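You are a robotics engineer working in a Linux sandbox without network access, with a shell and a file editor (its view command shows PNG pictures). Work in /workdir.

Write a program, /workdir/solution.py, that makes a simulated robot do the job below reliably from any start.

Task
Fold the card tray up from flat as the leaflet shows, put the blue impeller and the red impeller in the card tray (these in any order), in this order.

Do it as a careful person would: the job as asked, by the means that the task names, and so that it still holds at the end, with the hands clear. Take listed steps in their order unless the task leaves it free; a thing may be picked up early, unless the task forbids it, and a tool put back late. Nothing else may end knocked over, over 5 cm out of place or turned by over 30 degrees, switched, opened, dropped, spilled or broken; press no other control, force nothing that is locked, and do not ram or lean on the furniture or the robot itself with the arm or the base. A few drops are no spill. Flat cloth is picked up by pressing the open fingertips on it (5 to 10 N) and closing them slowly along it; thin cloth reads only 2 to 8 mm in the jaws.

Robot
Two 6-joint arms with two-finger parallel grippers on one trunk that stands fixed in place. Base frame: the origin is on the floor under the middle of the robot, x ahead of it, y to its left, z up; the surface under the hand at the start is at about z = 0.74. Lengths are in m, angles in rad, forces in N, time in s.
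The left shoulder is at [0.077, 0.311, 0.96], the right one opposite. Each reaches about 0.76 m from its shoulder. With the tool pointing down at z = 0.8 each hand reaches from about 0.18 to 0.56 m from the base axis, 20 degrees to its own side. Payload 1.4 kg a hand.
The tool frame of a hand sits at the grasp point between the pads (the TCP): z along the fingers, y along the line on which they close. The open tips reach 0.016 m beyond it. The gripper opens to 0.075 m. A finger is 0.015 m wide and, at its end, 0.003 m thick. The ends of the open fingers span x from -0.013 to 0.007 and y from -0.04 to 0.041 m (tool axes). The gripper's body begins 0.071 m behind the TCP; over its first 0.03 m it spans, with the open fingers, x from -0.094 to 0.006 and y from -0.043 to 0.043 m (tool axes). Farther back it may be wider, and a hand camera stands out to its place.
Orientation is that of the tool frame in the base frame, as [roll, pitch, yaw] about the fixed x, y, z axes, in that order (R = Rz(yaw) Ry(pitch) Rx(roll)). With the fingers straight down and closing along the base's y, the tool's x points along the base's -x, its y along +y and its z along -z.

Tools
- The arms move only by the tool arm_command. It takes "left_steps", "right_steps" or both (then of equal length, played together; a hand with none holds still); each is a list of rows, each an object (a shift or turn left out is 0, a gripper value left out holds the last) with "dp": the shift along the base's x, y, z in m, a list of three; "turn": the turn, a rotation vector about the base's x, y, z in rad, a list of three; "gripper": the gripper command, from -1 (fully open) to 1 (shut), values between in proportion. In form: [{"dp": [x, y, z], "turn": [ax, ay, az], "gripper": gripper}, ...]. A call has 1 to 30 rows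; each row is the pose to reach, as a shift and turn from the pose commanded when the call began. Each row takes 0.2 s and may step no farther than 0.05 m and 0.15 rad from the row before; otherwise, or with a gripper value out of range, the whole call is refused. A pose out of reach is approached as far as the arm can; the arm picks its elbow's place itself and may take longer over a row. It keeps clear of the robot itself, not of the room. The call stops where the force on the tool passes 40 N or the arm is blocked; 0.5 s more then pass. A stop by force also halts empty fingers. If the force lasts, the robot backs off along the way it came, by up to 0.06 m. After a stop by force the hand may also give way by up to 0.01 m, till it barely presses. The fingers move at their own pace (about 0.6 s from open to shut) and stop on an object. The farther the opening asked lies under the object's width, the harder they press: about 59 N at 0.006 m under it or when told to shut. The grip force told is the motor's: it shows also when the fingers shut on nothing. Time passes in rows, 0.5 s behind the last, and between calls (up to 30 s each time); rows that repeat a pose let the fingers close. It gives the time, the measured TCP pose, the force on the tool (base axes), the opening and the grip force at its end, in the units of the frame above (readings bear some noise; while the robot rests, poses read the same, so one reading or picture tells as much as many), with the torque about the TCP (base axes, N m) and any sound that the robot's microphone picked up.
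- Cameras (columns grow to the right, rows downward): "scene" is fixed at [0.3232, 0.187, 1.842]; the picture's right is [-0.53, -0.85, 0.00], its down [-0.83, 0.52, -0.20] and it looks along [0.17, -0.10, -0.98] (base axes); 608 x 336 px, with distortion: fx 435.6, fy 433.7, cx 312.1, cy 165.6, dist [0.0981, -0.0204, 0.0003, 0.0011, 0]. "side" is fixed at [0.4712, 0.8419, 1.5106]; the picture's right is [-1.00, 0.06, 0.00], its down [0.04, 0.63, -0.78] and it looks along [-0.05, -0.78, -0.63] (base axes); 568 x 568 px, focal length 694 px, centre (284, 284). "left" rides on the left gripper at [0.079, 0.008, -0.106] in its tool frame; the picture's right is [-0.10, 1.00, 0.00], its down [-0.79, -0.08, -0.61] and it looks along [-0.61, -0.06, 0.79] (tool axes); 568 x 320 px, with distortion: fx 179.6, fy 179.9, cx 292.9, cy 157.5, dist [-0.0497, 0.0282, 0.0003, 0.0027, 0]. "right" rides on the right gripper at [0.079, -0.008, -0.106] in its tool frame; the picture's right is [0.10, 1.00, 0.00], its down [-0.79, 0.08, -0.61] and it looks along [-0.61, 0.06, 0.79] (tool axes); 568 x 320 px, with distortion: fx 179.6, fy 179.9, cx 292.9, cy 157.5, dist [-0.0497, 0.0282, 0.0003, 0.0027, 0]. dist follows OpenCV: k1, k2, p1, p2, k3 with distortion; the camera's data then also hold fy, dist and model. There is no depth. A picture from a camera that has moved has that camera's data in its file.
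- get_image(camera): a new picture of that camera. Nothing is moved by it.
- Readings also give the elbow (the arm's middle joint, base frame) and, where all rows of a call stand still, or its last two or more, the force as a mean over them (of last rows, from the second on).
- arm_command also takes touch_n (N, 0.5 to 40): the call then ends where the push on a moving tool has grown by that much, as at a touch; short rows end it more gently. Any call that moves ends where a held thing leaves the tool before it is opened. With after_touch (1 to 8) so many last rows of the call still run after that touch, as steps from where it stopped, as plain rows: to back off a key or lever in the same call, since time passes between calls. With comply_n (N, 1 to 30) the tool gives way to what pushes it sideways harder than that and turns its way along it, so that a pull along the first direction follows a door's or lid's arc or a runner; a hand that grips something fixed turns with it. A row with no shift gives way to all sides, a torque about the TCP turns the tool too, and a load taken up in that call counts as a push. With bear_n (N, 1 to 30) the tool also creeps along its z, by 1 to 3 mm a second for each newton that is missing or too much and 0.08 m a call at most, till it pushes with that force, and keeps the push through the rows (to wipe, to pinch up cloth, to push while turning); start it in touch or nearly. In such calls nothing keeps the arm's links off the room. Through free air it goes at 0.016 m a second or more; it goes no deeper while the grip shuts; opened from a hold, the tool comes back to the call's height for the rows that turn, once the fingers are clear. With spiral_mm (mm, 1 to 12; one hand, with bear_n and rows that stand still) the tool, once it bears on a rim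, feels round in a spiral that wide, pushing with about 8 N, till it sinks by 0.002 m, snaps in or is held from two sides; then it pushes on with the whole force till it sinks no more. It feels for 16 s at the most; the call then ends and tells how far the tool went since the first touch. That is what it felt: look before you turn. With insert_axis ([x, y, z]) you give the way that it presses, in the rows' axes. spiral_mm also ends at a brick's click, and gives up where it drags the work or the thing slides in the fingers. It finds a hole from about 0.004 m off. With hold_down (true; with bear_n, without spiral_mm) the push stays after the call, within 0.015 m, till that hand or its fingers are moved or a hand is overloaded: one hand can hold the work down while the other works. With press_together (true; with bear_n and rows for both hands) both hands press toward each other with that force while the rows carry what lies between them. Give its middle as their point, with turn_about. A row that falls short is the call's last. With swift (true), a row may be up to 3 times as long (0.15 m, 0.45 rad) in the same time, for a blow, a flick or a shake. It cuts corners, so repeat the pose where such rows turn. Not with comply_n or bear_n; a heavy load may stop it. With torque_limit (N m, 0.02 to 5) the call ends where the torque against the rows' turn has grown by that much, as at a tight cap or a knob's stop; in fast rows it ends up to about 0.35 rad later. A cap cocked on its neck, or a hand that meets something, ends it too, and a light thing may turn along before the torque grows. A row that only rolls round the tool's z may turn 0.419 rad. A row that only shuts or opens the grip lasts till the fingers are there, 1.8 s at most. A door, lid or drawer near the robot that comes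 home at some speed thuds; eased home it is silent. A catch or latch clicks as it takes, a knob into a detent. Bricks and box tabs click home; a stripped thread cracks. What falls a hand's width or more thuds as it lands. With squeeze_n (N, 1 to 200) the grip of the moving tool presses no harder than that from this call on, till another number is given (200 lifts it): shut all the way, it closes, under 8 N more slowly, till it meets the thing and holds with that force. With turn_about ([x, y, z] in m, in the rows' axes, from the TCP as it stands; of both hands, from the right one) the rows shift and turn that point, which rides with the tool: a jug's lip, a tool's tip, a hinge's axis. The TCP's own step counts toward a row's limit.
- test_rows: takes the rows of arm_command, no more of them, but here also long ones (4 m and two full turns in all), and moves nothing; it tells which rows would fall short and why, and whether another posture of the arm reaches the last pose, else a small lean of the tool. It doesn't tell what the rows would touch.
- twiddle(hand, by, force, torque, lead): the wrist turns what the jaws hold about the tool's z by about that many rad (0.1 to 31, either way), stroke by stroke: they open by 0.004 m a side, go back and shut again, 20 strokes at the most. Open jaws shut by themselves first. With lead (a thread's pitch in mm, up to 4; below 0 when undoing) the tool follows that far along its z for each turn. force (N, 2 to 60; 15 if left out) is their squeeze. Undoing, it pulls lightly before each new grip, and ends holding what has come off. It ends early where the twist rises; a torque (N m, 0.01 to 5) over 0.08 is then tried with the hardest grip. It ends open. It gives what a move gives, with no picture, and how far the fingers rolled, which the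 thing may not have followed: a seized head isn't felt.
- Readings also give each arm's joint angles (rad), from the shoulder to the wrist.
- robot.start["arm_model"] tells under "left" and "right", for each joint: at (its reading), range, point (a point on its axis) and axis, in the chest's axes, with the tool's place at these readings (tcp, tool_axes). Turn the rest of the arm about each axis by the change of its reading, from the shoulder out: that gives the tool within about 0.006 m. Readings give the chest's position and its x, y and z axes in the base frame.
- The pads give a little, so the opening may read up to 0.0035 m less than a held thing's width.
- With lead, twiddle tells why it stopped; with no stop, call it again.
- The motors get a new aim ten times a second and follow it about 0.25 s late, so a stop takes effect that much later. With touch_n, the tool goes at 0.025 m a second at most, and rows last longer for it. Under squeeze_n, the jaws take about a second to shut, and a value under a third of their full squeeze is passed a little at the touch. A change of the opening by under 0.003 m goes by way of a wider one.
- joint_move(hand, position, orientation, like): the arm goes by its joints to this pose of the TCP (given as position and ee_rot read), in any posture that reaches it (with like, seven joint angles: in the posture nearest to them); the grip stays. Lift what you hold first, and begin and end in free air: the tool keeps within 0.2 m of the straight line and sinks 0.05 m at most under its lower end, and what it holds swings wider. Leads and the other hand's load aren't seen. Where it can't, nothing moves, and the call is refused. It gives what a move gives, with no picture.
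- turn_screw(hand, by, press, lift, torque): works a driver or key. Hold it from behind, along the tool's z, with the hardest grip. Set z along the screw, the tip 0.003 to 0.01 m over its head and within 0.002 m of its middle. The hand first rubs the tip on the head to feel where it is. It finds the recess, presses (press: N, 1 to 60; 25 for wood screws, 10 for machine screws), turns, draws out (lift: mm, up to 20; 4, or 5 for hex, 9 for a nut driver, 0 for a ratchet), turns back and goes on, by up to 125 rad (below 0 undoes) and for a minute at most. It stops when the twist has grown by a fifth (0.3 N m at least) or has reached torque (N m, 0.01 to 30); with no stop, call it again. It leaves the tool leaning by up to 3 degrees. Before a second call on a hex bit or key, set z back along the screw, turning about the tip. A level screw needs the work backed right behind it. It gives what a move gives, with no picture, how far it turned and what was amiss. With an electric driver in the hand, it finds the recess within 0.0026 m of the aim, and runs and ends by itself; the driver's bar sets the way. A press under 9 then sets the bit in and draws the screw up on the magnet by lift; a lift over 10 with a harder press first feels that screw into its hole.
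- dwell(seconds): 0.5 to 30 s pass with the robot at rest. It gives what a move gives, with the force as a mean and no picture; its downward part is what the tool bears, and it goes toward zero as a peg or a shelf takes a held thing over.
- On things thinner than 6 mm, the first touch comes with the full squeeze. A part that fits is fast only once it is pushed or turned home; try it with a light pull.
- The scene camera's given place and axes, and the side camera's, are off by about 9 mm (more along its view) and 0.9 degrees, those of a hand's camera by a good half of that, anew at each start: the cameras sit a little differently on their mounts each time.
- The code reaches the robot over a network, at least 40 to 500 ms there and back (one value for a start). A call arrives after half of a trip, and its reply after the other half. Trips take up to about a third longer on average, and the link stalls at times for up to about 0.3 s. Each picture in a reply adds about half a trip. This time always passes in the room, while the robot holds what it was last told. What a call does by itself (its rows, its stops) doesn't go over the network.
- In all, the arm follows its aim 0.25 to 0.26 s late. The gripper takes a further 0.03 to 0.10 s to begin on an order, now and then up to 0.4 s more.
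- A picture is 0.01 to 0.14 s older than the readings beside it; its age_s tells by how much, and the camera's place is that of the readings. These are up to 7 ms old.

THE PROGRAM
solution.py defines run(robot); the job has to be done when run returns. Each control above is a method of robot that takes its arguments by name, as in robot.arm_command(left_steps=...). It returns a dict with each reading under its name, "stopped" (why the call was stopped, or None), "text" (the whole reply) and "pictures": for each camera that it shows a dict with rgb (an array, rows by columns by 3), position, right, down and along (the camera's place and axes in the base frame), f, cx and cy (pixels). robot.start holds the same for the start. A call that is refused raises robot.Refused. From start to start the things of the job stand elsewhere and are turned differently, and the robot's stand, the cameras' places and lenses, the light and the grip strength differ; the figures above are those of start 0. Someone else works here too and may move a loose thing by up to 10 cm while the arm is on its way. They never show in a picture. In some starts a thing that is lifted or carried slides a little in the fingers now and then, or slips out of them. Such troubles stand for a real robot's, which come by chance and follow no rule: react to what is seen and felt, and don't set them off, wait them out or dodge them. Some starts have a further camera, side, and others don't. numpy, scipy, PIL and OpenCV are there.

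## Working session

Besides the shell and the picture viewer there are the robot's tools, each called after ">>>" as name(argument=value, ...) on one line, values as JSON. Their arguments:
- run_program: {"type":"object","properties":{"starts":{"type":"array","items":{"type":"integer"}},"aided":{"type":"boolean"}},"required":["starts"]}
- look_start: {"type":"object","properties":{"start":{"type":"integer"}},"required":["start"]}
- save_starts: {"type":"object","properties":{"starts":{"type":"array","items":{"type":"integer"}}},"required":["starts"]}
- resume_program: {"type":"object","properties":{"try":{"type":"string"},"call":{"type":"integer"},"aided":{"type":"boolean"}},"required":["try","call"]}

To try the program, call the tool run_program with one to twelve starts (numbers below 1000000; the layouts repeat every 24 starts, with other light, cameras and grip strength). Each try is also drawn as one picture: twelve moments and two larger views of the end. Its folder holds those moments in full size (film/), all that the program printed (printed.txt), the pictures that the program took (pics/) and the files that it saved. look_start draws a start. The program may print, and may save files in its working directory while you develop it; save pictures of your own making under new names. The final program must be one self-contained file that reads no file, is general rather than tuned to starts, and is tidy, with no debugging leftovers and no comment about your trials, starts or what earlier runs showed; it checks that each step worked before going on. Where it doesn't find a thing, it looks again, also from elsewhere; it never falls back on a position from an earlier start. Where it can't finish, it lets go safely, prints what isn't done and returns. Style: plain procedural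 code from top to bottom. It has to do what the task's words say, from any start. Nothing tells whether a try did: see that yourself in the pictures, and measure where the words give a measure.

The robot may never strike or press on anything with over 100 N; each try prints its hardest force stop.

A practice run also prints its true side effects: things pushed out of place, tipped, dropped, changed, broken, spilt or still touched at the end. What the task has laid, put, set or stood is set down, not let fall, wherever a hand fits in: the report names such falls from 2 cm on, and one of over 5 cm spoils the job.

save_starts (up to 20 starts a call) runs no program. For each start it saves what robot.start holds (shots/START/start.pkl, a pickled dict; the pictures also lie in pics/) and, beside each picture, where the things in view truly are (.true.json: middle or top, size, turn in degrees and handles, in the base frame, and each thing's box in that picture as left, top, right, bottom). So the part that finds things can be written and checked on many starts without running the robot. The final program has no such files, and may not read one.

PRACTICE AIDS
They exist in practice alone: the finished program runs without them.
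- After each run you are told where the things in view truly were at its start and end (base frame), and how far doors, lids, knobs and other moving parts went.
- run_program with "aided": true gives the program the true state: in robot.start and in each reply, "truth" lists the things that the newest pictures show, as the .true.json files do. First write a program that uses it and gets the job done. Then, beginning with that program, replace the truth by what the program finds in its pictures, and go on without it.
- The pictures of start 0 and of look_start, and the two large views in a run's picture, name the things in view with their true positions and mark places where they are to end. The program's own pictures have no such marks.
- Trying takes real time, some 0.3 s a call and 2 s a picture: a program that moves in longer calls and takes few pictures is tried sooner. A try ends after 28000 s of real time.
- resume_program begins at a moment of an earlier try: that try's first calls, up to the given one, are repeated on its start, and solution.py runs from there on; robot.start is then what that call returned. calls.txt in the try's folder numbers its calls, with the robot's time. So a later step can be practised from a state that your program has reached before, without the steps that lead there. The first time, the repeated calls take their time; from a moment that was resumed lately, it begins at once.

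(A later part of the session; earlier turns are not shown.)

```bash
cd /workdir; cat src/i_impeller.py src/y_run.py src/z_debug.py
```

```text
def stem_grip(hand, places, pitches):
    """The heading and pitch at which the hand best holds an impeller at all of these places, and the merit of that."""
    heading = np.degrees(np.arctan2(*(np.mean(places, 0) - SHOULDER[hand][:2])[::-1]))
    grips = [(heading + off, pitch) for pitch in pitches for off in (0, 25, -25, 55, -55)]
    merits = []
    for heading, pitch in grips:
        task = (Stance(hand, 0, 0, pitch, 0), [stem_key(heading, pitch, gap=40), stem_key(heading, pitch, 75)])
        merits.append(free_room(hand, *task_poses(task, np.c_[places, np.zeros(len(places))])).min())
    number = np.argmax(np.minimum(merits, 0.01) - 0.00002 * np.arange(len(grips)))
    return grips[number], merits[number]


def search_impeller(colour):
    """Look for an impeller with the fixed cameras, the arms out of the way, and then with the hands' cameras."""
    for hand in HANDS:
        park(hand)
    for camera in S['fixed']:
        found = find_impeller(look(camera), colour, S['tray'], 0.7)
        if found:
            S['impeller'][colour] = found[0]
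            return
    for hand in HANDS:
        for p, R in viewpoints(hand, np.r_[0.45, SHOULDER[hand][1] * 0.8, TABLE], 4):
            fly(hand, p, R, OPEN / 1000)
            found = find_impeller(look(hand), colour, S['tray'], 0.7)
            if found:
                S['impeller'][colour] = found[0]
                return
        park(hand)
    raise Trouble(f'the {colour} impeller is not to be seen')


def pick(hand, colour, heading, pitch):
    """Lift an impeller by its stem; False if it does not stand where it was last seen."""
    park(OTHER[hand])
    place = S['impeller'][colour]
    above = placed(np.r_[place[:2], 0], [stem_key(heading, pitch, 70, OPEN)])[0]
    fly(hand, tool_place(above) - 0.025 * rot(2, np.radians(heading))[:, 0], above['R'], OPEN / 1000)
    found = find_impeller(look(hand), colour, place, 0.15)
    if not found:
        del S['impeller'][colour]
        return False
    S['impeller'][colour] = found[0]
    if np.linalg.norm(found[0] - place) > 0.03:
        return False
    frame = np.r_[found[0][:2], 0]
    play(hand, placed(frame, [stem_key(heading, pitch, 30, 44)]), step=0.025)
    play(hand, placed(frame, [stem_key(heading, pitch, 0, 44, 3), stem_key(heading, pitch, 0, 24), stem_key(heading, pitch, rows=4)]))
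    check_gap(hand, 6, 14, f'the {colour} impeller')
    play(hand, placed(frame, [stem_key(heading, pitch, 10, rows=2), stem_key(heading, pitch, 72)]), step=0.02)
    check_gap(hand, 6, 14, f'the {colour} impeller')
    return True


def set_down(hand, colour, heading, pitch, place, height):
    frame = np.r_[place, 0]
    play(hand, placed(frame, [stem_key(heading, pitch, 72)]), step=0.03)
    check_gap(hand, 6, 14, f'the {colour} impeller')
    play(hand, placed(frame, [stem_key(heading, pitch, height + 14), stem_key(heading, pitch, height - 2, rows=4)]), step=0.02)
    play(hand, placed(frame, [stem_key(heading, pitch, height - 2, 32, 3), stem_key(heading, pitch, 75, 32)]), step=0.02)
    S['impeller'][colour] = np.r_[place, TABLE]


def set_aside(colour, avoid):
    """Stand an impeller on a free spot in easy reach, clear of these points and of the middle of the work."""
    release()
    place = S['impeller'][colour]
    spots = box_points(np.arange(0.26, 0.66, 0.02), np.arange(-0.5, 0.51, 0.02), [TABLE])
    others = [p for name, p in S['impeller'].items() if name != colour]
    avoid = np.concatenate([avoid[:, :2], rim_points(S['tray'])[:, :2], np.reshape(others, (-1, 3))[:, :2]])
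    clear = np.linalg.norm(spots[:, None, :2] - avoid, axis=-1).min(1)
    room = np.min([map_value(S['inside'], spots) - 0.045, map_value(S['clutter'], spots) - 0.06,
                   leaflet_distance(spots) - 0.06, clear - 0.05], 0)
    score = np.minimum(room, 0.012) * 6 + np.minimum(clear, 0.14) - 0.15 * np.linalg.norm(spots - place, axis=1)
    best = None
    for hand in HANDS:
        far = np.linalg.norm(spots[:, :2] - SHOULDER[hand][:2], axis=1)
        for number in np.argsort(-np.where((far > 0.22) & (far < 0.5) & (room > 0), score, -1))[:10]:
            grip, merit = stem_grip(hand, [place[:2], spots[number, :2]], (15, 30, 45, 54, 62))
            if room[number] > 0 and (best is None or score[number] + 10 * min(merit, 0.003) > best[0]):
                best = (score[number] + 10 * min(merit, 0.003), hand, grip, spots[number, :2])
    if best is None:
        raise Trouble(f'no free spot for the {colour} impeller')
    _, hand, grip, spot = best
    if pick(hand, colour, *grip):
        set_down(hand, colour, *grip, spot, 0)


def make_way(tasks, poses):
    """Set aside an impeller that is in the way of the tray at these poses or of the tasks; True if there was one."""
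    poses = np.array(poses)
    points = [outline_at(poses).reshape(-1, 3)]
    radii = [np.zeros(len(points[0]))]
    for task in tasks:
        middles, radius = hand_balls(*task_poses(task, poses))
        points.append(middles.reshape(-1, 3))
        radii.append(np.broadcast_to(radius, middles.shape[:-1]).ravel())
    points, radii = np.concatenate(points), np.concatenate(radii)
    for colour in list(S['impeller']):
        if (impeller_distance(colour, points) - radii).min() < 0.008:
            set_aside(colour, points[points[:, 2] - radii < TABLE + 0.06])
            return True
    return False


def in_tray(colour):
    n, t, _ = (S['impeller'][colour] - [*S['tray'][:2], 0]) @ rot(2, S['tray'][2]) * 1000
    return abs(n) < 68 and abs(t) < 38


def put_in(colour):
    """Stand an impeller in the half of the tray that is nearer to it, or in the one that is still free."""
    release()
    if colour not in S['impeller']:
        search_impeller(colour)
    place, axis = S['impeller'][colour], rot(2, S['tray'][2])[:2, 0]
    taken = [S['impeller'][name] for name in S['impeller'] if name != colour and in_tray(name)]
    half = -np.sign((taken[0][:2] - S['tray'][:2]) @ axis) if taken else np.sign((place[:2] - S['tray'][:2]) @ axis)
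    spot = S['tray'][:2] + 0.036 * half * axis
    if not in_tray(colour):
        options = {hand: stem_grip(hand, [place[:2], spot], (15, 24, 32)) for hand in HANDS}
        hand = max(HANDS, key=lambda hand: options[hand][1])
        grip, merit = options[hand]
        if merit < -0.002:
            set_aside(colour, np.zeros((0, 3)))
            return False
        if not pick(hand, colour, *grip):
            return False
        locate()
        set_down(hand, colour, *grip, S['tray'][:2] + 0.036 * half * rot(2, S['tray'][2])[:2, 0], 3)
    for hand in HANDS:
        park(hand)
    del S['impeller'][colour]
    locate()
    return colour in S['impeller'] and in_tray(colour)


def begin(robot):
    S.clear()
    S.update(robot=robot, sent={}, aim={}, lead={}, strain={}, force={}, gap={}, mount={}, impeller={}, clicks=0,
             holder=None, done=set(), tried=collections.Counter(),
             fixed=[camera for camera in ('scene', 'side') if camera in robot.start['pictures']],
             error={'left': np.zeros(16), 'right': np.zeros(16), 'scene': np.zeros(6), 'side': np.zeros(6)},
             tray=np.zeros(15), leaflet=np.array([2.0, 0, np.pi]), clutter=np.ones(MAP_POINTS.shape[:2]))
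    S['height error'] = {'left': 0.0, 'right': 0.0}
    note(robot.start)
    S['sent'], S['adrift'] = dict(S['now']), set(HANDS)
    for hand in HANDS:
        start_afresh(hand)
        (p, R), (place, axes) = read_pose(hand, robot.start), picture_pose(robot.start['pictures'][hand])
        S['mount'][hand], S['gap'][hand] = ((place - p) @ R, R.T @ axes), OPEN / 1000


def let_go():
    """Open both hands where they are and lift them clear."""
    S['holder'] = None
    for hand in HANDS:
        start_afresh(hand)
        p, R = true_pose(hand, S['now'][hand])
        if p[2] < TABLE + 0.13:
            gap = min(finger_gap(hand) + 0.025, OPEN / 1000)
            rows = [S['now'][hand]] * 3 + [raised(hand, S['now'][hand], height, 0) for height in np.arange(0.015, TABLE + 0.15 - p[2], 0.015)]
            try:
                send(hand, with_lead(hand, rows), [gap] * len(rows), squeeze_n=200)
            except Trouble:
                pass


def persist(name, step, *details):
    """Repeat a step till it reports success."""
    troubles = 0
    while name not in S['done']:
        S['tried'][name] += 1
        if S['tried'][name] > 12 or troubles > 4:
            raise Trouble(f'{step.__name__} did not work')
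        try:
            if step(*details):
                S['done'].add(name)
        except Trouble as trouble:
            print(f'{step.__name__}: {trouble}')
            troubles += 1
            let_go()
            for hand in HANDS:
                park(hand)
            locate()


def fold_walls():
    """The far wall comes first; where it is out of reach, the card is first pulled closer by its near wall."""
    far, near = (min(best_task(tasks)[1] for tasks in wall_needs(side)) for side in (FAR_WALL, NEAR_WALL))
    if ('up', FAR_WALL) not in S['done'] and far < min(0.002, near):
        persist(('up', NEAR_WALL), raise_wall, NEAR_WALL)
        persist('fetch', crease_wall, NEAR_WALL, 80, 27, wall_needs(FAR_WALL))
    persist(('up', FAR_WALL), raise_wall, FAR_WALL)
    persist(('wall', FAR_WALL), crease_wall, FAR_WALL, 150, 80, wall_needs(NEAR_WALL))
    persist(('up', NEAR_WALL), raise_wall, NEAR_WALL)
    persist(('wall', NEAR_WALL), crease_wall, NEAR_WALL, 130, 62, [[clamping_task(0, FAR_WALL)]] + held_needs(2, FAR_WALL))


def work():
    fold_walls()
    for end in (2, 0):
        for wall in (FAR_WALL, NEAR_WALL):
            persist(('ear', end, wall), fold_ear, end, wall)
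    for end in (0, 2):
        persist(('end', end), roll_end, end)
    for colour in COLOURS:
        persist(colour, put_in, colour)


def run(robot):
    begin(robot)
    try:
        calibrate()
        work()
    except Trouble as trouble:
        print('Not done:', trouble)
        let_go()
    for hand in HANDS:
        park(hand)


# ================================================================ development only
import pickle, time, traceback
np.set_printoptions(precision=3, suppress=True, linewidth=220)
LOG = []
TRACE = open('trace.txt', 'w')
SHORT = {'front wall': 'F', 'back wall': 'B', 'left front ear': 'lf', 'left back ear': 'lb', 'right front ear': 'rf', 'right back ear': 'rb', 'left outer wall': 'Lo', 'left wall top': 'Lt', 'left inner wall': 'Li', 'right outer wall': 'Ro', 'right wall top': 'Rt', 'right inner wall': 'Ri'}


def truth_state(things, near):
    d = {x['name']: x for x in things or []}
    if 'card tray' not in d:
        return None
    c = d['card tray']
    a = np.radians(c['yaw'])
    if 'card tray right outer wall' in d and 'card tray left outer wall' in d:
        v = np.array(d['card tray right outer wall']['pivot']) - d['card tray left outer wall']['pivot']
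        a = np.arctan2(v[1], v[0])
    a = near + (a - near + np.pi / 2) % np.pi - np.pi / 2
    x = np.r_[c['centre'][:2], a, np.full(12, np.nan)]
    for name, t in d.items():
        if 'now' not in t:
            continue
        u, v, _ = (np.array(t['centre'] if 'ear' not in name else t['pivot']) - c['centre']) @ rot(2, a)
        end = 0 if u > 0 else 2
        if 'ear' in name: i = EAR[(end, int(np.sign(u * v)))]
        elif 'outer' in name: i = OUTER[end]
        elif 'top' in name: i = TOP[end]
        elif 'inner' in name: i = INNER[end]
        else: i = WALL[1 if ((np.array(t['pivot']) - c['centre']) @ rot(2, a))[1] > 0 else 3]
        x[i] = np.radians(t['now'])
    return x


def tray_text(x):
    if x is None:
        return ''
    a = ['%d' % round(v) if np.isfinite(v) else '?' for v in np.degrees(x[3:])]
    return '@%.0f,%.0f,%.1f W %s/%s E0 %s/%s E2 %s/%s F0 %s/%s/%s F2 %s/%s/%s' % (x[0] * 1000, x[1] * 1000, np.degrees(x[2]), *a[:6], a[6], a[8], a[10], a[7], a[9], a[11])


def snapshot():
    return pickle.loads(pickle.dumps({k: tuple(v) if k == 'holder' and v else v for k, v in S.items() if k not in ('robot', 'reply', 'clutter', 'inside')}))


class Recorder:
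    def __init__(self, robot):
        self.robot, self.start, self.Refused, self.calls, self.truth, self.clock = robot, robot.start, robot.Refused, 0, robot.start.get('truth'), robot.start['clock']

    def __getattr__(self, name):
        def call(**kw):
            r = getattr(self.robot, name)(**kw)
            self.calls += 1
            self.clock = r.get('clock', self.clock)
            self.truth = (self.truth or []) + (r.get('truth') or []) if name == 'get_image' else r.get('truth')
            LOG.append({'call': self.calls, 'name': name, 'reply': r, 'S': snapshot(), 'kw': kw, 'cpu': time.process_time(), 'wall': time.time()})
            extra = [l for l in r['text'].split('\n') if not l.startswith(('left_', 'right_', 'chest', 'clock', 'right joints', 'left joints', 'truth', 'stops so far', 'picture'))]
            if extra and name != 'get_image':
                print('   **', str(extra)[:230], file=TRACE)
            return r
        return call


def true_tray():
    return truth_state(S['robot'].truth, S['tray'][2])


def traced(name, after=None):
    inner = globals()[name]

    def outer(*args, **kw):
        result = inner(*args, **kw)
        after(result, *args, **kw)
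        return result
    globals()[name] = outer


def say(*words):
    print('#%d t%.0f' % (S['robot'].calls, S['robot'].clock), *words, flush=True, file=TRACE)


def played(_, hand, keys, *a, **kw):
    import inspect
    k = keys[-1]
    p, R = tool_now(hand)
    back = rot(2, -S['tray'][2])
    J, w = jacobian(hand, S['now'][hand], k['tip']), 1 / (STICTION * STIFFNESS)
    F = np.linalg.lstsq(J.T * w[:, None], STIFFNESS * (S['sent'][hand] - S['now'][hand] - S['lead'][hand]) * w, rcond=None)[0]
    f = inspect.stack()[2]
    say(hand[0], f.function, 'to', np.round(back @ (k['p'] - [*S['tray'][:2], TABLE]) * 1000).astype(int), 'err', np.round(back @ (p + R @ k['tip'] - k['p']) * 1000).astype(int),
        'F', np.round(back @ F).astype(int), 'gap %.1f/%.0f' % (finger_gap(hand) * 1000, S['reply'][hand + '_finger_force']), tray_text(true_tray()))


traced('play', played)
traced('sight_blank', lambda r, hand, view: say('sight', hand, r is not None))
traced('fit_arms', lambda r, *a: say('arms', tray_text(S['tray']), 'true', tray_text(true_tray())[:18], '\n   ', np.round(S['error']['left'] / ARM_ERROR, 1), '\n   ', np.round(S['error']['right'] / ARM_ERROR, 1)))
traced('survey', lambda r, *a: say('survey', S['leaflet'], S['impeller'], S['error']['scene'], S['error']['side']))
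MARKS, LOOKS, RESUME = [], [], None
USE_TRUTH = True
real_track = track_tray


def track_tray(views, changed):
    guess, t0 = S['tray'].copy(), time.process_time()
    truth = true_tray()
    if truth is None or not USE_TRUTH:
        tray = real_track(views, changed)
    else:
        tray = np.where(np.isnan(truth), guess, truth)
        tray[:3] += S['offset']
        near, _, _, quality = fit_outline(views[:1], tray, spread_of(0.004, 0.02), (6, 4, 3, 3))
        tray = near if quality > 0.4 else tray
    LOOKS.append({'call': S['robot'].calls, 'count': len(views), 'guess': guess, 'changed': changed, 'truth': truth, 'tray': tray})
    say('LOOK', tray_text(tray), '| true', tray_text(truth))
    return tray


def calibrated(*a):
    truth = true_tray()
    S['offset'] = np.zeros(3) if truth is None else S['tray'][:3] - truth[:3]


traced('calibrate', calibrated)
traced('best_pose', lambda r, start, grip, needs: say('best_pose', grip[0], np.round(r[0] * [1000, 1000, 57.3]), round(r[1] * 1000)))
traced('fly', lambda r, hand, *a: say('fly', hand, tray_text(true_tray())))
traced('find_impeller', lambda r, view, colour, *a: r and r[1] < 0.75 and say('impeller', colour, r))
traced('set_down', lambda r, *a: say('set down', a))
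plain_persist = persist


def persist(name, step, *details):
    def marked(*a):
        MARKS.append((S['robot'].calls, name, snapshot()))
        say('==== STEP', name)
        try:
            ok = step(*a)
        except Trouble as t:
            say('TROUBLE', t, [f.name for f in traceback.extract_tb(t.__traceback__)][1:])
            raise
        say('==== ->', ok)
        return ok
    marked.__name__ = step.__name__
    if name not in S['done']:
        plain_persist(name, marked, *details)
        if name == STOP_AFTER:
            raise Trouble('stop')


STOP_AFTER = None
plain_begin, plain_calibrate = begin, calibrate


def begin(robot):
    if RESUME is None:
        return plain_begin(robot)
    import base64, zlib
    S.clear()
    S.update(pickle.loads(zlib.decompress(base64.b64decode(RESUME))), robot=robot)
    robot.calls = S.pop('calls')
    S['holder'] = S['holder'] and Stance(*S['holder'])
    note({**S.pop('last reply'), **robot.start})


def calibrate():
    if RESUME is None:
        plain_calibrate()


plain_run = run


def run(robot):
    t0 = time.time()
    try:
        plain_run(Recorder(robot))
    except Exception:
        traceback.print_exc()
    finally:
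        print('t %.0f' % S['robot'].clock, len(S['done']), {k: v for k, v in S['tried'].items() if v > 1})
        say('end; wall %.0f s, cpu %.0f s' % (time.time() - t0, time.process_time()), time.strftime('%H:%M:%S'))
        pickle.dump({'log': LOG, 'start': robot.start, 'maps': {k: S.get(k) for k in ('clutter', 'inside')}, 'S': snapshot(), 'marks': MARKS, 'looks': LOOKS}, open('log.pkl', 'wb'))
```

```bash
cd /workdir; cat dev/sk.py | head -220; cat dev/tr.sh dev/steps.sh dev/build.py
```

```text
def frame(k): c=S['card'];return np.array([c[0],c[1],0.74]),rz(c[2]+k*np.pi/2)
def pt(f,n,t,z): return f[0]+f[1]@[n,t,z]/1000
def tool(f,face,P,roll): return f[1]@ry(-np.radians(roll))@rz(face*np.pi/2)@ry(-np.radians(P))@DOWN
def sind(a): return np.sin(np.radians(a))
def cosd(a): return np.cos(np.radians(a))
def gc(mm): return gcmd(mm/1000)
def pivot(h,k,D,L,t,face,P,th0,top,sq=11,N=24,a=7):
    f=frame(k);R=lambda r:tool(f,face,P,r);tA=lambda g:np.array([-1,face*g/2,16])/1000
    X=L*cosd(th0)+1.5*sind(th0);g0=min(75,X+a+6);A=lambda z:pt(f,D-a,t,z);r0=-3 if th0<8 else -1.5;F=[0,0,-N]
    share=0.25 if th0<8 else 0
    def both(w,z,F,**kw): return K(A(z)+R(r0)@(tA(w*(1-2*share))-tA(w)),R(r0),F,tip=tA(w*(1-2*share)),**kw)
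    go(h,[K(A(L*sind(th0)+15),R(r0),tip=tA(g0),g=gc(g0)),K(A(1),R(r0),tip=tA(g0)),both(g0,3,F,n=2)],df=8,say='press')
    go(h,[both(X+a,3,F,g=gc(X-6),n=3)],squeeze_n=sq,say='shut')
    g=X+a if S.get('dry') else gap(h)*1000
    go(h,[K(A(3),R(r),F,tip=tA(g-a*0.2*r/30)) for r in np.linspace(r0,top*0.6,6)[1:]],say='pivot')
    go(h,[K(A(3),R(r),F,tip=tA(g-a*0.2*r/30)) for r in list(np.linspace(top*0.6,top,4)[1:])+[top]*5],say='pivot')
    go(h,[K(A(5),R(top*0.6),tip=tA(75),g=-1,n=2),K(A(25),R(0),tip=tA(75))],df=12,turn=0.14,say='free')
def pinch(h,k,t,face,P,th0,sig):
    f=frame(k);R=tool(f,face,P,-sig);up=f[1]@[sind(sig),0,cosd(sig)];out=f[1]@[cosd(sig),0,-sind(sig)]
    edge=lambda th:pt(f,61.5+58*cosd(th)+1.5*sind(th),t,1.5+58*sind(th)-1.5*cosd(th))
    H=min(26,(58*sind(th0)-5.5)/cosd(sig))
    tB=lambda g:np.array([-1,-face*g/2,16])/1000+R.T@up*H/1000
    gp=lambda th:(H*sind(90-sig-th)+3)/cosd(90-sig-th)
    g0=min(72,gp(th0)+22)
    go(h,[K(edge(th0)+out*0.006+up*(H+15)/1000,R,tip=tB(g0),g=gc(g0)),K(edge(th0)+out*0.006,R,tip=tB(g0)),K(edge(th0)-out*0.003,R,tip=tB(g0),n=2)],say='straddle')
    keys=[K(edge(th0)-out*0.003,R,tip=tB(gp(th0)+4),g=gc(gp(th0)+4),n=2)]
    for th in np.linspace(th0,90-sig,7)[1:]: keys.append(K(edge(th),R,[0,0,-5],tip=tB(gp(th)),g=gc(gp(th)-3)))
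    keys[-1]['g']=1;keys[-1]['n']=2;go(h,keys,say='close',squeeze_n=200)
    return np.array([-1,0,16])/1000-R.T@up*(58-H)/1000
def bend(h,k,t,face,P,tip,th,F=6,say='bend',n=1):
    f=frame(k);go(h,[K(pt(f,61.5,t,1.5),tool(f,face,P,th-90),[0,0,-F],tip=tip,n=n)],say=say)
def letgo(h,k,t,face,P,tip,th):
    f=frame(k);R=tool(f,face,P,th-90);p=pt(f,61.5,t,1.5)
    go(h,[K(p,R,tip=tip),K(p,R,tip=tip,g=gc(50),n=2),K(p+[0,0,0.045],R,tip=tip)],say='let go')
def hold(h,k,n,t,yaw,P,N=20):
    f=frame(k);R=f[1]@toolR(yaw,P)
    fly(h,pt(f,n,t,90),R,g=1)
    go(h,[K(pt(f,n,t,15),R),K(pt(f,n,t,1),R),K(pt(f,n,t,2),R,[0,0,-N])],df=7,step=0.02,say='hold')
def unhold(h):
    k=S['key'][h] if not S.get('dry') else None
    if k:go(h,[K(k['p']+[0,0,0.004],k['R'],n=2),K(k['p']+[0,0,0.1],k['R'])],df=10,step=0.025,say='unhold')
def ear(h,k,s,thw,yaw,P,top=140,r=38,w=33):
    f=frame(k);R=f[1]@toolR(yaw,P);up=np.array([0,s*cosd(thw),sind(thw)]);m=np.array([0,-s*sind(thw),cosd(thw)]);n=np.array([1,0,0])
    def key(a,F):
        o=n*sind(a)-m*cosd(a);p=np.array([94.9,s*61.5,1.5])+up*w+(n*cosd(a)+m*sind(a))*r+o*6
        return K(pt(f,*p),R,-F*(f[1]@o))
    k0=key(-25,0);fly(h,k0['p']+[0,0,0.05],R,g=1)
    go(h,[k0]+[key(a,1.5+a/100) for a in np.linspace(0,90,7)],say='ear90',step=0.015)
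    go(h,[key(a,1.5+a/100) for a in np.linspace(90,top,5)[1:]]+[key(top,1.5+top/100)]*6,say='ear top')
    k1=key(top*0.5,0)
    go(h,[key(top*0.85,1),key(top*0.7,0),k1,K(k1['p']+[0,0,0.055],R)],say='ear free',step=0.02)
def ear2(h,k,s,thw,yaw,P,w=28,d=36,back=18):
    f=frame(k);R=f[1]@toolR(yaw,P);up=np.array([0,s*cosd(thw),sind(thw)]);m=np.array([0,-s*sind(thw),cosd(thw)]);n=np.array([1,0,0])
    def key(x,y,Fx=0,Fy=0,**kw): return K(pt(f,*(np.array([94.9,s*61.5,1.5])+up*w+n*x+m*y)),R,f[1]@(n*Fx+m*Fy),**kw)
    k0=key(38,-28);fly(h,k0['p']+[0,0,0.05],R,g=1)
    go(h,[k0,key(38,-8,0,1),key(36,15,-0.5,1.5),key(25,d-4,-1.5,1),key(8,d,-2,0.3)],say='ear90',step=0.015)
    go(h,[key(-back,d,-2.2,0),key(-back,d,-2.2,0,n=6)],say='ear top')
    k1=key(28,d)
    go(h,[key(5,d,-0.5,0),k1,K(k1['p']+[0,0,0.055],R)],say='ear free',step=0.02)
def flap(h,k,face,P,sig=25,t=0):
    f=frame(k);R=lambda r:tool(f,face,P,r);tB=lambda g:np.array([-1,-face*g/2,16])/1000;tA=lambda g:np.array([-1,face*g/2,16])/1000
    def key(u,z,Fn=0,Fz=0,r=-sig,tip=tB(50),**kw): return K(pt(f,u,t,z),R(r),f[1]@[Fn,0,Fz],tip=tip,**kw)
    fly(h,pt(f,190,t,70),R(0),g=-1)
    pivot(h,k,163.1,56,t,face,P,0,30,a=9,N=16);snap('side')
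    go(h,[key(232,40,g=gc(50)),key(230,12),key(228,3,n=2),key(207,3)],say='under')
    arc=lambda a,r:key(98.2+r*cosd(a),1.5+r*sind(a),-1.5*sind(a)-0.5,1.5*cosd(a))
    go(h,[arc(7,108),arc(15,106),arc(25,103)],say='lift');snap('side')
    go(h,[arc(40,98),arc(55,95),arc(70,94)],say='lift')
    go(h,[key(100,95,-2.5,0)],say='up');snap('side')
    go(h,[key(75,90,-4,-2),key(58,75,-2,-4),key(54,66,-1,-5)],say='over');snap('side')
    go(h,[key(54,66,-1,-5,tip=tB(25),g=gc(25),n=2),key(54,66,-1,-5,tip=tB(0),g=1,n=2),key(54,68,-1,-5,r=0,tip=tB(0))],say='shut');snap('side')
    go(h,[key(51,68,-1,-5,r=0,tip=tA(30),g=gc(30),n=2),key(51,68,-1,-5,r=0,tip=tA(60),g=gc(60),n=2)],say='open')
    go(h,[key(53,42,0,-5,r=0,tip=tA(60))],say='down');snap('side')
    go(h,[key(64,27,0,-5,r=0,tip=tA(42),g=gc(40),n=3)],say='down');snap('side')
    go(h,[key(78,20,0,-3,r=0,tip=tA(24),g=gc(22),n=3)],say='down')
    go(h,[key(90,20,0,0,r=0,tip=tA(10),g=gc(4),n=4)],say='click');snap('side')
    go(h,[key(80,20,0,0,r=0,tip=tA(30),g=gc(30),n=3),key(80,100,r=0,tip=tA(30))],say='off');snap('side')
def ear3(h,k,s,face,thw,sig=22,w=32,d=40,back=14):
    f=frame(k);ahead=s*face>0;R=tool(f,face,25 if ahead else 3,-sig);up=np.array([0,s*cosd(thw),sind(thw)]);m=np.array([0,-s*sind(thw),cosd(thw)]);n=np.array([1,0,0])
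    def key(x,y,Fx=0,Fy=0,**kw): return K(pt(f,*(np.array([94.9,s*61.5,1.5])+up*w+n*x+m*y)),R,f[1]@(n*Fx+m*Fy),**kw)
    e=0 if ahead else -8
    k0=key(41,-32+e);fly(h,k0['p']+[0,0,0.05],R,g=1)
    go(h,[k0,key(41,-12+e,0,1),key(40,5+e,-0.3,1.5)],say='ear20',step=0.015)
    go(h,[key(35,20+e,-1,1.3)],say='ear45',step=0.015)
    go(h,[key(24,d-6+e,-1.5,1),key(8,d+e,-2,0.3)],say='ear90',step=0.015)
    go(h,[key(-back,d+e,-2.2,0),key(-back,d+e,-2.2,0,n=6)],say='ear top')
    k1=key(28,d+e)
    go(h,[key(5,d+e,-0.5,0),k1,K(k1['p']+[0,0,0.05],R)],say='ear free',step=0.02)
def over(h,k,face,P,sig=25,t=0):
    f=frame(k);R=lambda r:tool(f,face,P,r);tB=lambda g:np.array([-1,-face*g/2,16])/1000;tA=lambda g:np.array([-1,face*g/2,16])/1000
    def key(u,z,Fn=0,Fz=0,r=-sig,tip=tB(50),**kw): return K(pt(f,u,t,z),R(r),f[1]@[Fn,0,Fz],tip=tip,**kw)
    go(h,[key(75,92,-3.5,-1.5),key(58,76,-2.5,-3.5),key(55,70,-2,-4)],say='over')
    go(h,[key(55,70,-2,-4,tip=tB(25),g=gc(25),n=2),key(55,70,-2,-4,tip=tB(0),g=1,n=2),key(54,71,-2,-4,r=10,tip=tB(0))],say='shut');snap('side')
    go(h,[key(54,71,-2,-4,r=10,tip=tA(20),g=gc(20),n=2),key(54,71,-2,-4,r=10,tip=tA(40),g=gc(40),n=2),key(54,71,-2,-4,r=10,tip=tA(62),g=gc(62),n=3)],say='open')
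    go(h,[key(54,66,-2,-4,r=-15,tip=tA(62))],say='catch');snap('side')
    go(h,[key(54,50,-2.5,-4.5,r=-10,tip=tA(50),g=gc(50),n=3)],say='down');snap('side')
    go(h,[key(58,36,-3.5,-4,r=-8,tip=tA(44),g=gc(43),n=3)],say='down')
    go(h,[key(66,27,-4.5,-3,r=-6,tip=tA(35),g=gc(33),n=3)],say='down');snap('side')
    go(h,[key(78,22,-5,-2,r=-3,tip=tA(22),g=gc(20),n=3)],say='down')
    go(h,[key(90,20,-4,0,r=0,tip=tA(10),g=gc(4),n=4)],say='pinch');snap('side')
    go(h,[key(90,20,0,-12,r=0,tip=tA(10),g=1,n=4)],say='seat');snap('side')
    go(h,[key(90,20,0,0,r=0,tip=tA(10)),key(80,20,0,0,r=0,tip=tA(30),g=gc(30),n=3),key(80,100,r=0,tip=tA(30))],say='off');snap('side')
def over(h,k,face,P,sig=25,t=0):
    f=frame(k);R=lambda r:tool(f,face,P,r);tB=lambda g:np.array([-1,-face*g/2,16])/1000;tA=lambda g:np.array([-1,face*g/2,16])/1000
    def key(u,z,Fn=0,Fz=0,r=-sig,tip=tA(50),**kw): return K(pt(f,u,t,z),R(r),f[1]@[Fn,0,Fz],tip=tip,**kw)
    go(h,[key(150,100,-0.5,tip=tB(50)),key(185,112,tip=tB(50)),key(198,112)],say='leave',step=0.02);snap('side')
    go(h,[key(195,74),key(170,76,-1),key(135,86,-2,0.5),key(100,93,-2.5,0)],say='up',step=0.015)
    go(h,[key(78,88,-3.5,-1.5),key(64,74,-1.5,-4.5)],say='over');snap('side')
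    go(h,[key(58,58,-1.5,-5,r=-14,n=3)],say='down');snap('side')
    go(h,[key(60,42,-2.5,-5,r=-9,tip=tA(44),g=gc(43),n=3)],say='down')
    go(h,[key(68,30,-4,-4,r=-6,tip=tA(35),g=gc(33),n=3)],say='down');snap('side')
    go(h,[key(78,24,-5,-2,r=-3,tip=tA(22),g=gc(20),n=3)],say='down')
    go(h,[key(90,22,-4,0,r=0,tip=tA(10),g=gc(4),n=4)],say='pinch');snap('side')
    go(h,[key(90,22,0,-12,r=0,tip=tA(10),g=1,n=4)],say='seat');snap('side')
    go(h,[key(90,22,0,0,r=0,tip=tA(10)),key(80,22,0,0,r=0,tip=tA(30),g=gc(30),n=3),key(80,100,r=0,tip=tA(30))],say='off');snap('side')
def overbend(h,k,t,face,P,th0,top=158,roll=24):
    f=frame(k);R=lambda r:tool(f,face,P,r);tA=lambda g:np.array([-1,face*g/2,16])/1000
    vA=max(0,61.5+58*cosd(th0)+1.5-70)
    def key(z,r,g,F=(0,0,0),**kw): return K(pt(f,vA,t,z),R(r),f[1]@F,tip=tA(g),g=gc(g),**kw)
    fly(h,pt(f,vA,t,85),R(-2),tip=tA(75),g=-1)
    go(h,[key(12,-2,75),key(2,-2,75,n=2),key(3,-2,75,(0,0,-20))],df=8,step=0.02,say='press')
    gth=lambda th:(0.1+(61.5-vA)*sind(th)/-cosd(th))/(sind(roll)+cosd(roll)*sind(th)/-cosd(th))
    go(h,[key(3,12,75,(-1,0,-22)),key(3,roll,70,(-2,0,-22)),key(3,roll,gth(115),(-4,0,-22),n=2),key(3,roll,gth(130),(-6,0,-24),n=2)],say='roll')
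    go(h,[key(3,roll,gth(a),(-8,0,-24),n=3) for a in(140,150,top)],say='close');wait(4)
    go(h,[key(3,roll,gth(top),(-5,0,-12)),key(3,roll,45,(-2,0,-8),n=2),key(3,roll,75,(0,0,-4),n=2),key(5,5,75),key(80,0,75)],say='off',df=8,step=0.02)
def slide(h,k,t,face,P,pose):
    f=frame(k);R=tool(f,face,P,0);fly(h,pt(f,61.5,t,85),R,g=gc(45))
    go(h,[K(pt(f,61.5,t,32),R),K(pt(f,61.5,t,32),R,g=1,n=4)],say='grab',step=0.02)
    S['card']=pose;f=frame(k);R=tool(f,face,P,0)
    go(h,[K(pt(f,61.5,t,33),R)],say='slid')
    go(h,[K(pt(f,61.5,t,32),R,g=gc(30),n=3),K(pt(f,61.5,t,85),R)],say='let go',step=0.02)
def leaning(f,yaw,ln,lt):
    z=np.array([-ln,-lt,-1.]);z/=np.linalg.norm(z);x=-np.array([cosd(yaw),sind(yaw),0]);x-=z*(x@z);x/=np.linalg.norm(x)
    return f[1]@np.array([x,np.cross(z,x),z]).T
def ear4(h,k,s,yaw,lm,yaw2,lm2,d=40,back=22,thw=86):
    f=frame(k);up=np.array([0,s*cosd(thw),sind(thw)]);m=np.array([0,-s*sind(thw),cosd(thw)]);n=np.array([1,0,0])
    R1=leaning(f,yaw,0.42,s*lm);R2=leaning(f,yaw2,0.42,s*lm2)
    def key(x,y,w,R,Fx=0,Fy=0,**kw): return K(pt(f,*(np.array([94.9,s*61.5,1.5])+up*w+n*x+m*y)),R,f[1]@(n*Fx+m*Fy),**kw)
    k0=key(40,-50,9,R1);fly(h,k0['p']+[0,0,0.07],R1,g=1)
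    go(h,[k0,key(43,-25,9,R1,0,0.5),key(46,-7,9,R1,0,1.3)],say='ear0',step=0.015)
    go(h,[key(46,3,9,R1,-0.3,1.6)],say='ear12',step=0.015)
    go(h,[key(42,20,9,R1,-1,1.5)],say='ear35',step=0.015)
    go(h,[key(28,d-6,20,R2,-1.5,1),key(8,d,32,R2,-2,0.3)],say='ear90',step=0.015)
    go(h,[key(-back,d,34,R2,-2.4,0),key(-back,d,34,R2,-2.4,0,n=6)],say='ear top')
    k1=key(22,d,34,R2)
    go(h,[key(5,d,34,R2,-0.5,0),k1,K(k1['p']+[0,0,0.05],R2)],say='ear free',step=0.02)
def crease(h,k,t,face,P,th0,top=148,r=45):
    f=frame(k);R=lambda a:tool(f,face,P,a)
    def key(a,F,roll,r=r,o=4.5,**kw): return K(pt(f,61.5+r*cosd(a)+o*sind(a),t,1.5+r*sind(a)-o*cosd(a)*0.4),R(roll),f[1]@[-F*sind(a),0,F*cosd(a)],**kw)
    k0=key(th0-22,0,-20);fly(h,k0['p']+[0,0,0.06],R(-20),g=1)
    go(h,[k0,key(th0,1,-20),key(100,3,-12),key(120,4.5,0)],say='push',step=0.015)
    go(h,[key(135,5,0),key(top,6,0,n=3)],say='crease');wait(4)
    go(h,[key(130,2,0),key(105,0,-5),key(80,0,-15),K(key(80,0,-15)['p']+[0,0,0.05],R(-15))],say='off',step=0.02)
def holder(h,k,n,t,face,P,roll,N=20,fly_=True):
    f=frame(k);R=tool(f,face,P,roll)
    if fly_:fly(h,pt(f,n,t,110),R,g=1)
    else:go(h,[K(S['key'][h]['p']+[0,0,0.006],S['key'][h]['R'],n=2)] if not S.get('dry') else [],df=10,say='ease')
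    go(h,[K(pt(f,n,t,12),R),K(pt(f,n,t,1),R,n=3),K(pt(f,n,t,2),R,[0,0,-N])],df=7,step=0.02,say='hold')
def crease(h,k,t,yaw,P0,P1,th0,top=148,r=45):
    f=frame(k);R=lambda a:f[1]@toolR(yaw,P0+(P1-P0)*a)
    def key(a,F,s,r=r,o=5.5,**kw): return K(pt(f,61.5+r*cosd(a)+o*sind(a),t,1.5+r*sind(a)-o*cosd(a)*0.3),R(s),f[1]@[-F*sind(a),0,F*cosd(a)],**kw)
    k0=key(th0-25,0,0);fly(h,k0['p']+[0,0,0.06],R(0),g=1)
    go(h,[k0,key(th0,1,0),key(100,3,0.3),key(120,4.5,0.7)],say='push',step=0.015)
    go(h,[key(135,5,1),key(top,6,1,n=3)],say='crease');wait(4)
    go(h,[key(130,2,1),key(105,0,0.5),key(80,0,0.2),K(key(80,0,0.2)['p']+[0,0,0.05],R(0.2))],say='off',step=0.02)
def inward(f,P,lean=0): return f[1]@rx(-np.radians(lean))@toolR(180,P)
def clamp(h,k,s,n=66,P=30,N=16,th=88,g0=45):
    f=frame(k);R=inward(f,P,s*(90-th));p=lambda w:pt(f,n,s*(61.5+w*cosd(th)),1.5+w*sind(th))
    fly(h,p(90),R,g=gc(g0))
    go(h,[K(p(32),R),K(p(32),R,g=1,n=4)],say='grab',step=0.02,squeeze_n=200)
    go(h,[K(p(32),R,[0,0,-N])],df=6,say='bear')
def unclamp(h):
    if S.get('dry'):return
    k=S['key'][h]
    go(h,[K(k['p'],k['R'],n=2),K(k['p'],k['R'],g=gc(30),n=3),K(k['p']+[0,0,0.07],k['R'])],df=8,step=0.02,say='unclamp')
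def ear5(h,k,s,P=28,thw=87,gp=30,y0=-28):
    f=frame(k);up=np.array([0,s*cosd(thw),sind(thw)]);m=np.array([0,-s*sind(thw),cosd(thw)]);n=np.array([1,0,0])
    def key(x,y,w,lean,g,Fx=0,Fy=0,**kw):
        return K(pt(f,*(np.array([94.9,s*61.5,1.5])+up*w+n*x+m*y)),inward(f,P,s*(lean+90-thw)),f[1]@(n*Fx+m*Fy),tip=np.array([-1,s*g/2,16])/1000,g=gc(g),**kw)
    k0=key(44,y0,12,12,0);fly(h,k0['p']+[0,0,0.07],k0['R'],g=1)
    go(h,[k0,key(48,-7,12,22,0,0,1.2),key(48,4,12,22,0,-0.3,1.5)],say='ear12',step=0.015)
    go(h,[key(44,20,14,18,0,-1,1.5)],say='ear35',step=0.015)
    go(h,[key(34,34,22,0,0,-1.5,1),key(32,35,22,0,30,-1.5,1),key(28,37,22,0,65,-1.5,1,n=2),key(10,40,22,0,65,-2,0.3)],say='ear90',step=0.015)
    go(h,[key(-14,40,22,0,65,-2,-0.7),key(-22,38,22,0,50,-1.8,-1,n=2)],say='ear125')
    go(h,[key(-34,gp,22,0,gp+1.5,-1.2,0,n=3),key(-44,gp-1.5,22,0,gp,-1,0,n=5)],say='ear top',squeeze_n=200)
    go(h,[key(-30,38,22,0,39.5,0,0,n=2),key(-15,47,22,0,47,0,0.5,n=2),key(-8,54,22,0,53,0,1,n=2),key(-8,68,22,0,67,0,1,n=2)],say='ear back')
    go(h,[key(-8,66,22,0,75,n=2),key(-8,66,85,0,75)],say='ear free',step=0.02)
def clamp(h,k,s,n=66,P=30,N=16,th=88,g0=45,pose=None):
    f=frame(k);R=lambda:inward(f,P,s*(90-th));p=lambda w:pt(f,n,s*(61.5+w*cosd(th)),1.5+w*sind(th))
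    fly(h,p(90),R(),g=gc(g0))
    go(h,[K(p(32),R()),K(p(32),R(),g=1,n=4)],say='grab',step=0.02,squeeze_n=200)
    if pose:
        S['card']=pose;f=frame(k);go(h,[K(p(32),R())],say='slid')
    go(h,[K(p(32),R(),[0,0,-N])],df=6,say='bear')
def ear5(h,k,s,P=28,thw=87,gp=26,y0=-28):
    f=frame(k);up=np.array([0,s*cosd(thw),sind(thw)]);m=np.array([0,-s*sind(thw),cosd(thw)]);n=np.array([1,0,0])
    def key(x,y,w,lean,g,Fx=0,Fy=0,**kw):
        return K(pt(f,*(np.array([94.9,s*61.5,1.5])+up*w+n*x+m*y)),inward(f,P,s*(lean+90-thw)),f[1]@(n*Fx+m*Fy),tip=np.array([-1,s*g/2,16])/1000,g=gc(g),**kw)
    k0=key(44,y0,14,12,0);fly(h,k0['p']+[0,0,0.07],k0['R'],g=1)
    go(h,[k0,key(46,-7,14,20,0,0,0.4),key(46,4,14,20,0,0,0.6),key(42,18,16,16,0,-0.3,0.6)],say='ear35',step=0.015)
    go(h,[key(34,28,22,0,0,-0.5,0.4)]+[key(34,28,22,0,g,-0.5,0.4) for g in range(8,65,8)],say='open',step=0.015)
    go(h,[key(24,35,22,0,64,-0.7,0.3),key(10,39,22,0,64,-0.8,0)],say='ear90',step=0.015)
    go(h,[key(-8,40,22,0,62,-0.8,-0.3),key(-18,38,22,0,50,-0.8,-0.5,n=2)],say='ear125')
    go(h,[key(-32,30,22,0,31.5,-0.6,0,n=3),key(-44,gp-1.5,22,0,gp,-0.5,0,n=8)],say='ear top',squeeze_n=200)
    go(h,[key(-30,38,22,0,39.5,0,0,n=2),key(-15,47,22,0,47,0,0.5,n=2),key(-8,54,22,0,53,0,1,n=2),key(-8,68,22,0,67,0,1,n=2)],say='ear back')
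    go(h,[key(-8,66,22,0,75,n=2),key(-8,66,85,0,75)],say='ear free',step=0.02)
def lift(h,k,face,P,sig=25,t=0):
    f=frame(k);R=lambda r:tool(f,face,P,r);tB=lambda g:np.array([-1,-face*g/2,16])/1000
    def key(u,z,Fn=0,Fz=0,r=-sig,tip=tB(50),**kw): return K(pt(f,u,t,z),R(r),f[1]@[Fn,0,Fz],tip=tip,**kw)
    fly(h,pt(f,190,t,90),R(0),g=-1)
    pivot(h,k,163.1,56,t,face,P,0,35,a=9,N=20);snap('side')
    go(h,[key(232,40,g=gc(50)),key(230,12),key(228,3,n=3),key(207,3)],say='under')
    arc=lambda a,r:key(98.2+r*cosd(a),1.5+r*sind(a),-1.5*sind(a)-0.5,1.5*cosd(a))
    go(h,[arc(7,108),arc(15,106),arc(25,103)],say='lift')
    go(h,[arc(40,98),arc(55,95),arc(70,94)],say='lift')
    go(h,[key(100,95,-2.5,0)],say='up');snap('side')
# tr.sh RUN from to  : trace lines with calls in range
awk -v a=$2 -v b=$3 '/^#/{n=substr($1,2)+0} n>=a && n<=b' /workdir/runs/$1*/trace.txt | grep -v "^    \[\|sight\| impeller " | sed 's/ F0 0\/0\/0//g; s/ F2 0\/0\/0//g; s/ E0 0\/0//g; s/ E2 0\/0//g; s/\[ */[/g; s/  */ /g; s/move to //' | cut -c1-${4:-170}
for d in /workdir/runs/$1*; do echo -n "$(basename $d): "; grep "STEP\|TROUBLE" $d/trace.txt | sed "s/ t[0-9]* ==== STEP//; s/ t[0-9]* TROUBLE.*/!/; s/[(),' ]//g; s/^#\([0-9]*\)/\1:/" | tr '\n' ' '; echo; done
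"""build.py [NAME=value ...] [resume RUN CALL]"""
import sys,glob,pickle,zlib,base64
src=''.join(open(f).read() for f in sorted(glob.glob('/workdir/src/[a-z]_*.py')))
a=sys.argv[1:]
if 'resume' in a:
    i=a.index('resume');run,call=a[i+1],int(a[i+2]);a=a[:i]+a[i+3:]
    d=glob.glob(f'/workdir/runs/{run}*');assert len(d)==1,d
    L=pickle.load(open(d[0]+'/log.pkl','rb'))
    m=[m for m in L['marks'] if m[0]==call][0]
    last=[x for x in L['log'] if x['call']<=call and x['name']!='get_image']
    rep={k:v for k,v in (last[-1]['reply'] if last else L['start']).items() if k not in('pictures','truth')}
    S={**m[2],**L['maps'],'calls':call,'last reply':rep}
    src+='\nRESUME = %r\n'%base64.b64encode(zlib.compress(pickle.dumps(S)))
    print(d[0],m[1])
src+='\n'+'\n'.join(open(x).read() if x.endswith('.py') else x for x in a)+'\n'
open('/workdir/solution.py','w').write(src)
compile(src,'s','exec')
```

```bash
cd /workdir; bash dev/tr.sh 042_start16 276 345 190
```

```text
#276 t429 LOOK @382,-24,95.7 W 84/86 E0 86/86 E2 80/85 F2 1/0/0 | true @385,-25,95.8 W 84/86 E0 86/86 E2 80/85 F2 1/0/0
#276 t429 ==== -> True
#276 t429 ==== STEP ('end', 0)
#277 t430 r [-66 63 33] err [1 2 -3] F [-1 0 -12] gap 2.0/52 @385,-25,95.8 W 88/86 E0 86/86 E2 80/85 F2 1/0/0
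#278 t434 fly left @385,-25,95.8 W 88/86 E0 86/86 E2 80/85 F2 1/0/0
#281 t434 LOOK @382,-22,96.2 W 88/86 E0 86/86 E2 80/85 F2 1/0/0 | true @385,-25,95.8 W 88/86 E0 86/86 E2 80/85 F2 1/0/0
#282 t436 l [224 0 14] err [0 2 -3] F [0 0 0] gap 75.1/0 @385,-25,95.8 W 88/86 E0 86/86 E2 80/85 F2 1/0/0
#283 t438 l [179 0 2] err [2 4 0] F [0 -1 -18] gap 74.5/0 @385,-25,95.8 W 88/86 E0 86/86 E2 80/85 F2 1/0/0
#284 t439 l [182 0 2] err [1 3 1] F [0 0 -17] gap 58.3/3 @385,-25,95.8 W 88/86 E0 86/86 E2 80/85 F2 1/0/0
#285 t442 l [161 0 3] err [-1 3 6] F [-3 -1 -17] gap 46.1/0 @385,-25,95.5 W 88/84 E0 91/103 E2 80/85 F0 0/10/37 F2 1/0/0
#286 t445 l [161 0 40] err [1 0 -1] F [0 0 -1] gap 75.1/0 @389,-30,93.8 W 89/80 E0 86/86 E2 80/85 F0 0/0/14
#287 t446 l [170 0 110] err [1 1 0] F [0 0 1] gap 75.1/0 @389,-30,93.8 W 89/80 E0 86/86 E2 80/85 F0 0/0/14
#290 t446 LOOK @385,-28,94.0 W 89/80 E0 86/86 E2 80/85 F0 0/0/14 | true @389,-30,93.8 W 89/80 E0 86/86 E2 80/85 F0 0/0/14
#291 t448 l [233 0 42] err [-2 -3 -2] F [1 0 2] gap 49.9/0 @389,-30,93.8 W 89/80 E0 86/86 E2 80/85 F0 0/0/14
#292 t450 l [207 0 7] err [4 1 -4] F [-1 0 0] gap 49.9/0 @389,-30,93.8 W 89/80 E0 86/86 E2 80/85 F0 0/0/14
#293 t455 l [150 0 100] err [0 3 1] F [0 0 0] gap 49.9/0 @388,-30,93.8 W 89/80 E0 86/86 E2 80/85 F0 54/3/19
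#294 t456 l [200 0 112] err [-1 3 -1] F [2 1 2] gap 49.9/0 @388,-30,93.8 W 89/80 E0 86/86 E2 80/85 F0 36/1/16
#297 t456 LOOK @385,-24,94.1 W 89/80 E0 86/86 E2 80/85 F0 36/1/16 | true @388,-30,93.8 W 89/80 E0 86/86 E2 80/85 F0 36/1/16
#298 t460 l [100 0 93] err [-3 0 -1] F [-1 0 1] gap 49.9/0 @388,-30,93.8 W 89/80 E0 89/88 E2 80/85 F0 84/4/19
#299 t464 l [67 0 28] err [-6 -1 4] F [-3 0 -3] gap 31.9/1 @388,-30,93.8 W 89/82 E0 90/93 E2 80/85 F0 90/70/75
#300 t466 l [90 0 22] err [-4 -3 5] F [0 0 -2] gap 8.7/52 @389,-29,94.1 W 88/83 E0 90/90 E2 80/85 F0 90/74/106
#301 t468 l [79 0 22] err [-1 0 0] F [0 0 0] gap 29.6/0 @389,-29,94.1 W 88/83 E0 90/90 E2 80/85 F0 90/73/106
#302 t469 l [79 0 85] err [0 0 0] F [0 0 -1] gap 29.6/0 @389,-29,94.1 W 88/83 E0 90/90 E2 80/85 F0 90/73/106
#303 t472 fly left @389,-29,94.4 W 88/83 E0 90/90 E2 80/85 F0 90/73/106
#304 t476 l [94 0 62] err [-1 2 -1] F [0 0 -15] gap 0.0/40 @389,-29,94.4 W 88/84 E0 90/90 E2 80/85 F0 90/80/100
#305 t477 l [94 0 92] err [0 1 0] F [0 0 0] gap 0.0/41 @389,-29,94.4 W 88/84 E0 90/90 E2 80/85 F0 90/80/99
 ** ['heard: click, click']
#306 t481 l [94 30 62] err [2 0 -1] F [0 0 -17] gap 0.0/40 @389,-29,94.4 W 88/84 E0 90/90 E2 80/85 F0 90/80/99
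#307 t483 l [94 30 92] err [1 -1 2] F [0 0 0] gap 0.0/40 @389,-29,94.4 W 88/84 E0 90/90 E2 80/85 F0 90/80/99
#308 t484 l [130 0 110] err [0 1 0] F [0 0 -1] gap 0.0/40 @389,-29,94.4 W 88/84 E0 90/90 E2 80/85 F0 90/80/99
#311 t484 LOOK @387,-27,94.5 W 88/84 E0 90/90 E2 80/85 F0 90/80/99 | true @389,-29,94.4 W 88/84 E0 90/90 E2 80/85 F0 90/80/99
#311 t484 ==== -> True
#311 t484 ==== STEP ('end', 2)
#312 t487 r [-66 68 33] err [1 0 1] F [0 0 0] gap 36.0/0 @387,-32,94.1 W 88/84 E0 90/90 E2 80/85 F0 90/80/99
#313 t488 r [-66 81 93] err [1 -1 3] F [0 0 0] gap 36.0/0 @387,-32,94.1 W 88/84 E0 90/90 E2 80/85 F0 90/80/99
#313 t488 best_pose Stance(hand='left', side=0, face=0, pitch=30, t=1) [387. -27. 94.] 20
#314 t492 fly right @387,-32,94.1 W 88/84 E0 90/90 E2 80/85 F0 90/80/99 F2 0/0/?
#315 t494 fly left @387,-32,94.1 W 88/84 E0 90/90 E2 80/85 F0 90/80/99
#318 t494 LOOK @384,-34,95.0 W 88/84 E0 90/90 E2 80/85 F0 90/80/99 | true @387,-32,94.1 W 88/84 E0 90/90 E2 80/85 F0 90/80/99
#319 t496 l [56 64 78] err [2 2 5] F [-1 -1 -3] gap 42.0/0 @387,-32,94.1 W 88/84 E0 90/90 E2 80/85 F0 90/80/99
#320 t498 l [56 62 33] err [2 2 -1] F [0 0 0] gap 2.0/52 @385,-32,94.7 W 88/84 E0 90/90 E2 80/85 F0 90/80/99
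#321 t501 l slide to [63 58 33] err [-2 4 -1] F [1 0 2] gap 2.0/52 @385,-32,93.5 W 89/84 E0 90/90 E2 80/85 F0 90/80/99
#322 t502 l [56 67 33] err [0 3 -1] F [-1 -1 -9] gap 2.0/52 @386,-26,94.1 W 89/84 E0 90/90 E2 80/85 F0 90/80/99
#323 t503 l [56 63 33] err [2 4 -2] F [0 0 -16] gap 2.0/52 @387,-26,94.1 W 89/84 E0 90/90 E2 80/85 F0 90/80/99 F2 1/0/0
#324 t506 fly right @387,-26,94.1 W 89/84 E0 90/90 E2 80/85 F0 90/80/99 F2 1/0/0
#327 t506 LOOK @379,-26,94.7 W 89/84 E0 90/90 E2 80/85 F0 90/80/99 F2 1/0/0 | true @387,-26,94.1 W 89/84 E0 90/90 E2 80/85 F0 90/80/99 F2 1/0/0
#328 t508 r [-224 0 14] err [1 2 0] F [0 0 -1] gap 75.1/0 @387,-26,94.1 W 89/84 E0 ?/90 E2 80/85 F0 90/80/99 F2 1/0/0
#329 t509 r [-179 0 2] err [0 1 2] F [0 0 -16] gap 74.5/0 @387,-26,94.1 W 89/84 E0 ?/90 E2 80/85 F0 90/80/99
#330 t511 r [-182 0 2] err [-1 1 2] F [0 0 -17] gap 62.1/2 @387,-26,94.1 W 89/84 E0 ?/90 E2 80/85 F0 90/80/99
#331 t514 r [-159 0 3] err [19 -4 0] F [1 -1 -16] gap 47.8/0 @387,-26,94.1 W 89/84 E0 ?/90 E2 145/111 F0 90/80/99 F2 0/0/10
#332 t517 r [-159 0 40] err [0 0 1] F [0 0 0] gap 74.8/0 @387,-26,94.1 W 89/84 E0 ?/90 E2 87/85 F0 90/80/99 F2 0/0/10
#333 t518 r [-170 0 110] err [-1 0 1] F [0 0 0] gap 74.8/0 @387,-26,94.1 W 89/84 E0 ?/90 E2 87/85 F0 90/80/99 F2 0/0/10
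#336 t518 LOOK @380,-29,94.7 W 89/84 E0 90/90 E2 87/85 F0 90/80/99 F2 0/0/10 | true @387,-26,94.1 W 89/84 E0 ?/90 E2 87/85 F0 90/80/99 F2 0/0/10
#336 t518 ==== -> False
#336 t518 ==== STEP ('end', 2)
#337 t520 l [56 63 33] err [2 -1 -2] F [0 0 -15] gap 2.0/52 @387,-26,94.1 W 89/84 E0 ?/90 E2 87/85 F0 90/80/99 F2 0/0/10
#338 t521 r [-226 0 24] err [0 3 0] F [0 0 1] gap 74.8/0 @387,-26,94.1 W 89/84 E0 ?/90 E2 87/85 F0 90/80/99 F2 0/0/10
 ** ['stopped in row 4 (right hand): the force on the tool passed its limit at 40 N (the readings are from after the stop); the commanded pose is now the measured one']
#339 t522 TROUBLE stopped in row 4 (right hand): the force on the tool passed its limit at 40 N (the readings are from after the stop); the commanded pose is now the measured one ['roll_end'
#343 t532 fly left @387,-26,94.1 W 89/84 E0 ?/90 E2 87/85 F0 90/80/99 F2 0/0/10
#345 t536 fly right @387,-26,94.0 W ?/? E0 ?/? E2 ?/85 F0 ?/?/? F2 0/0/10
```

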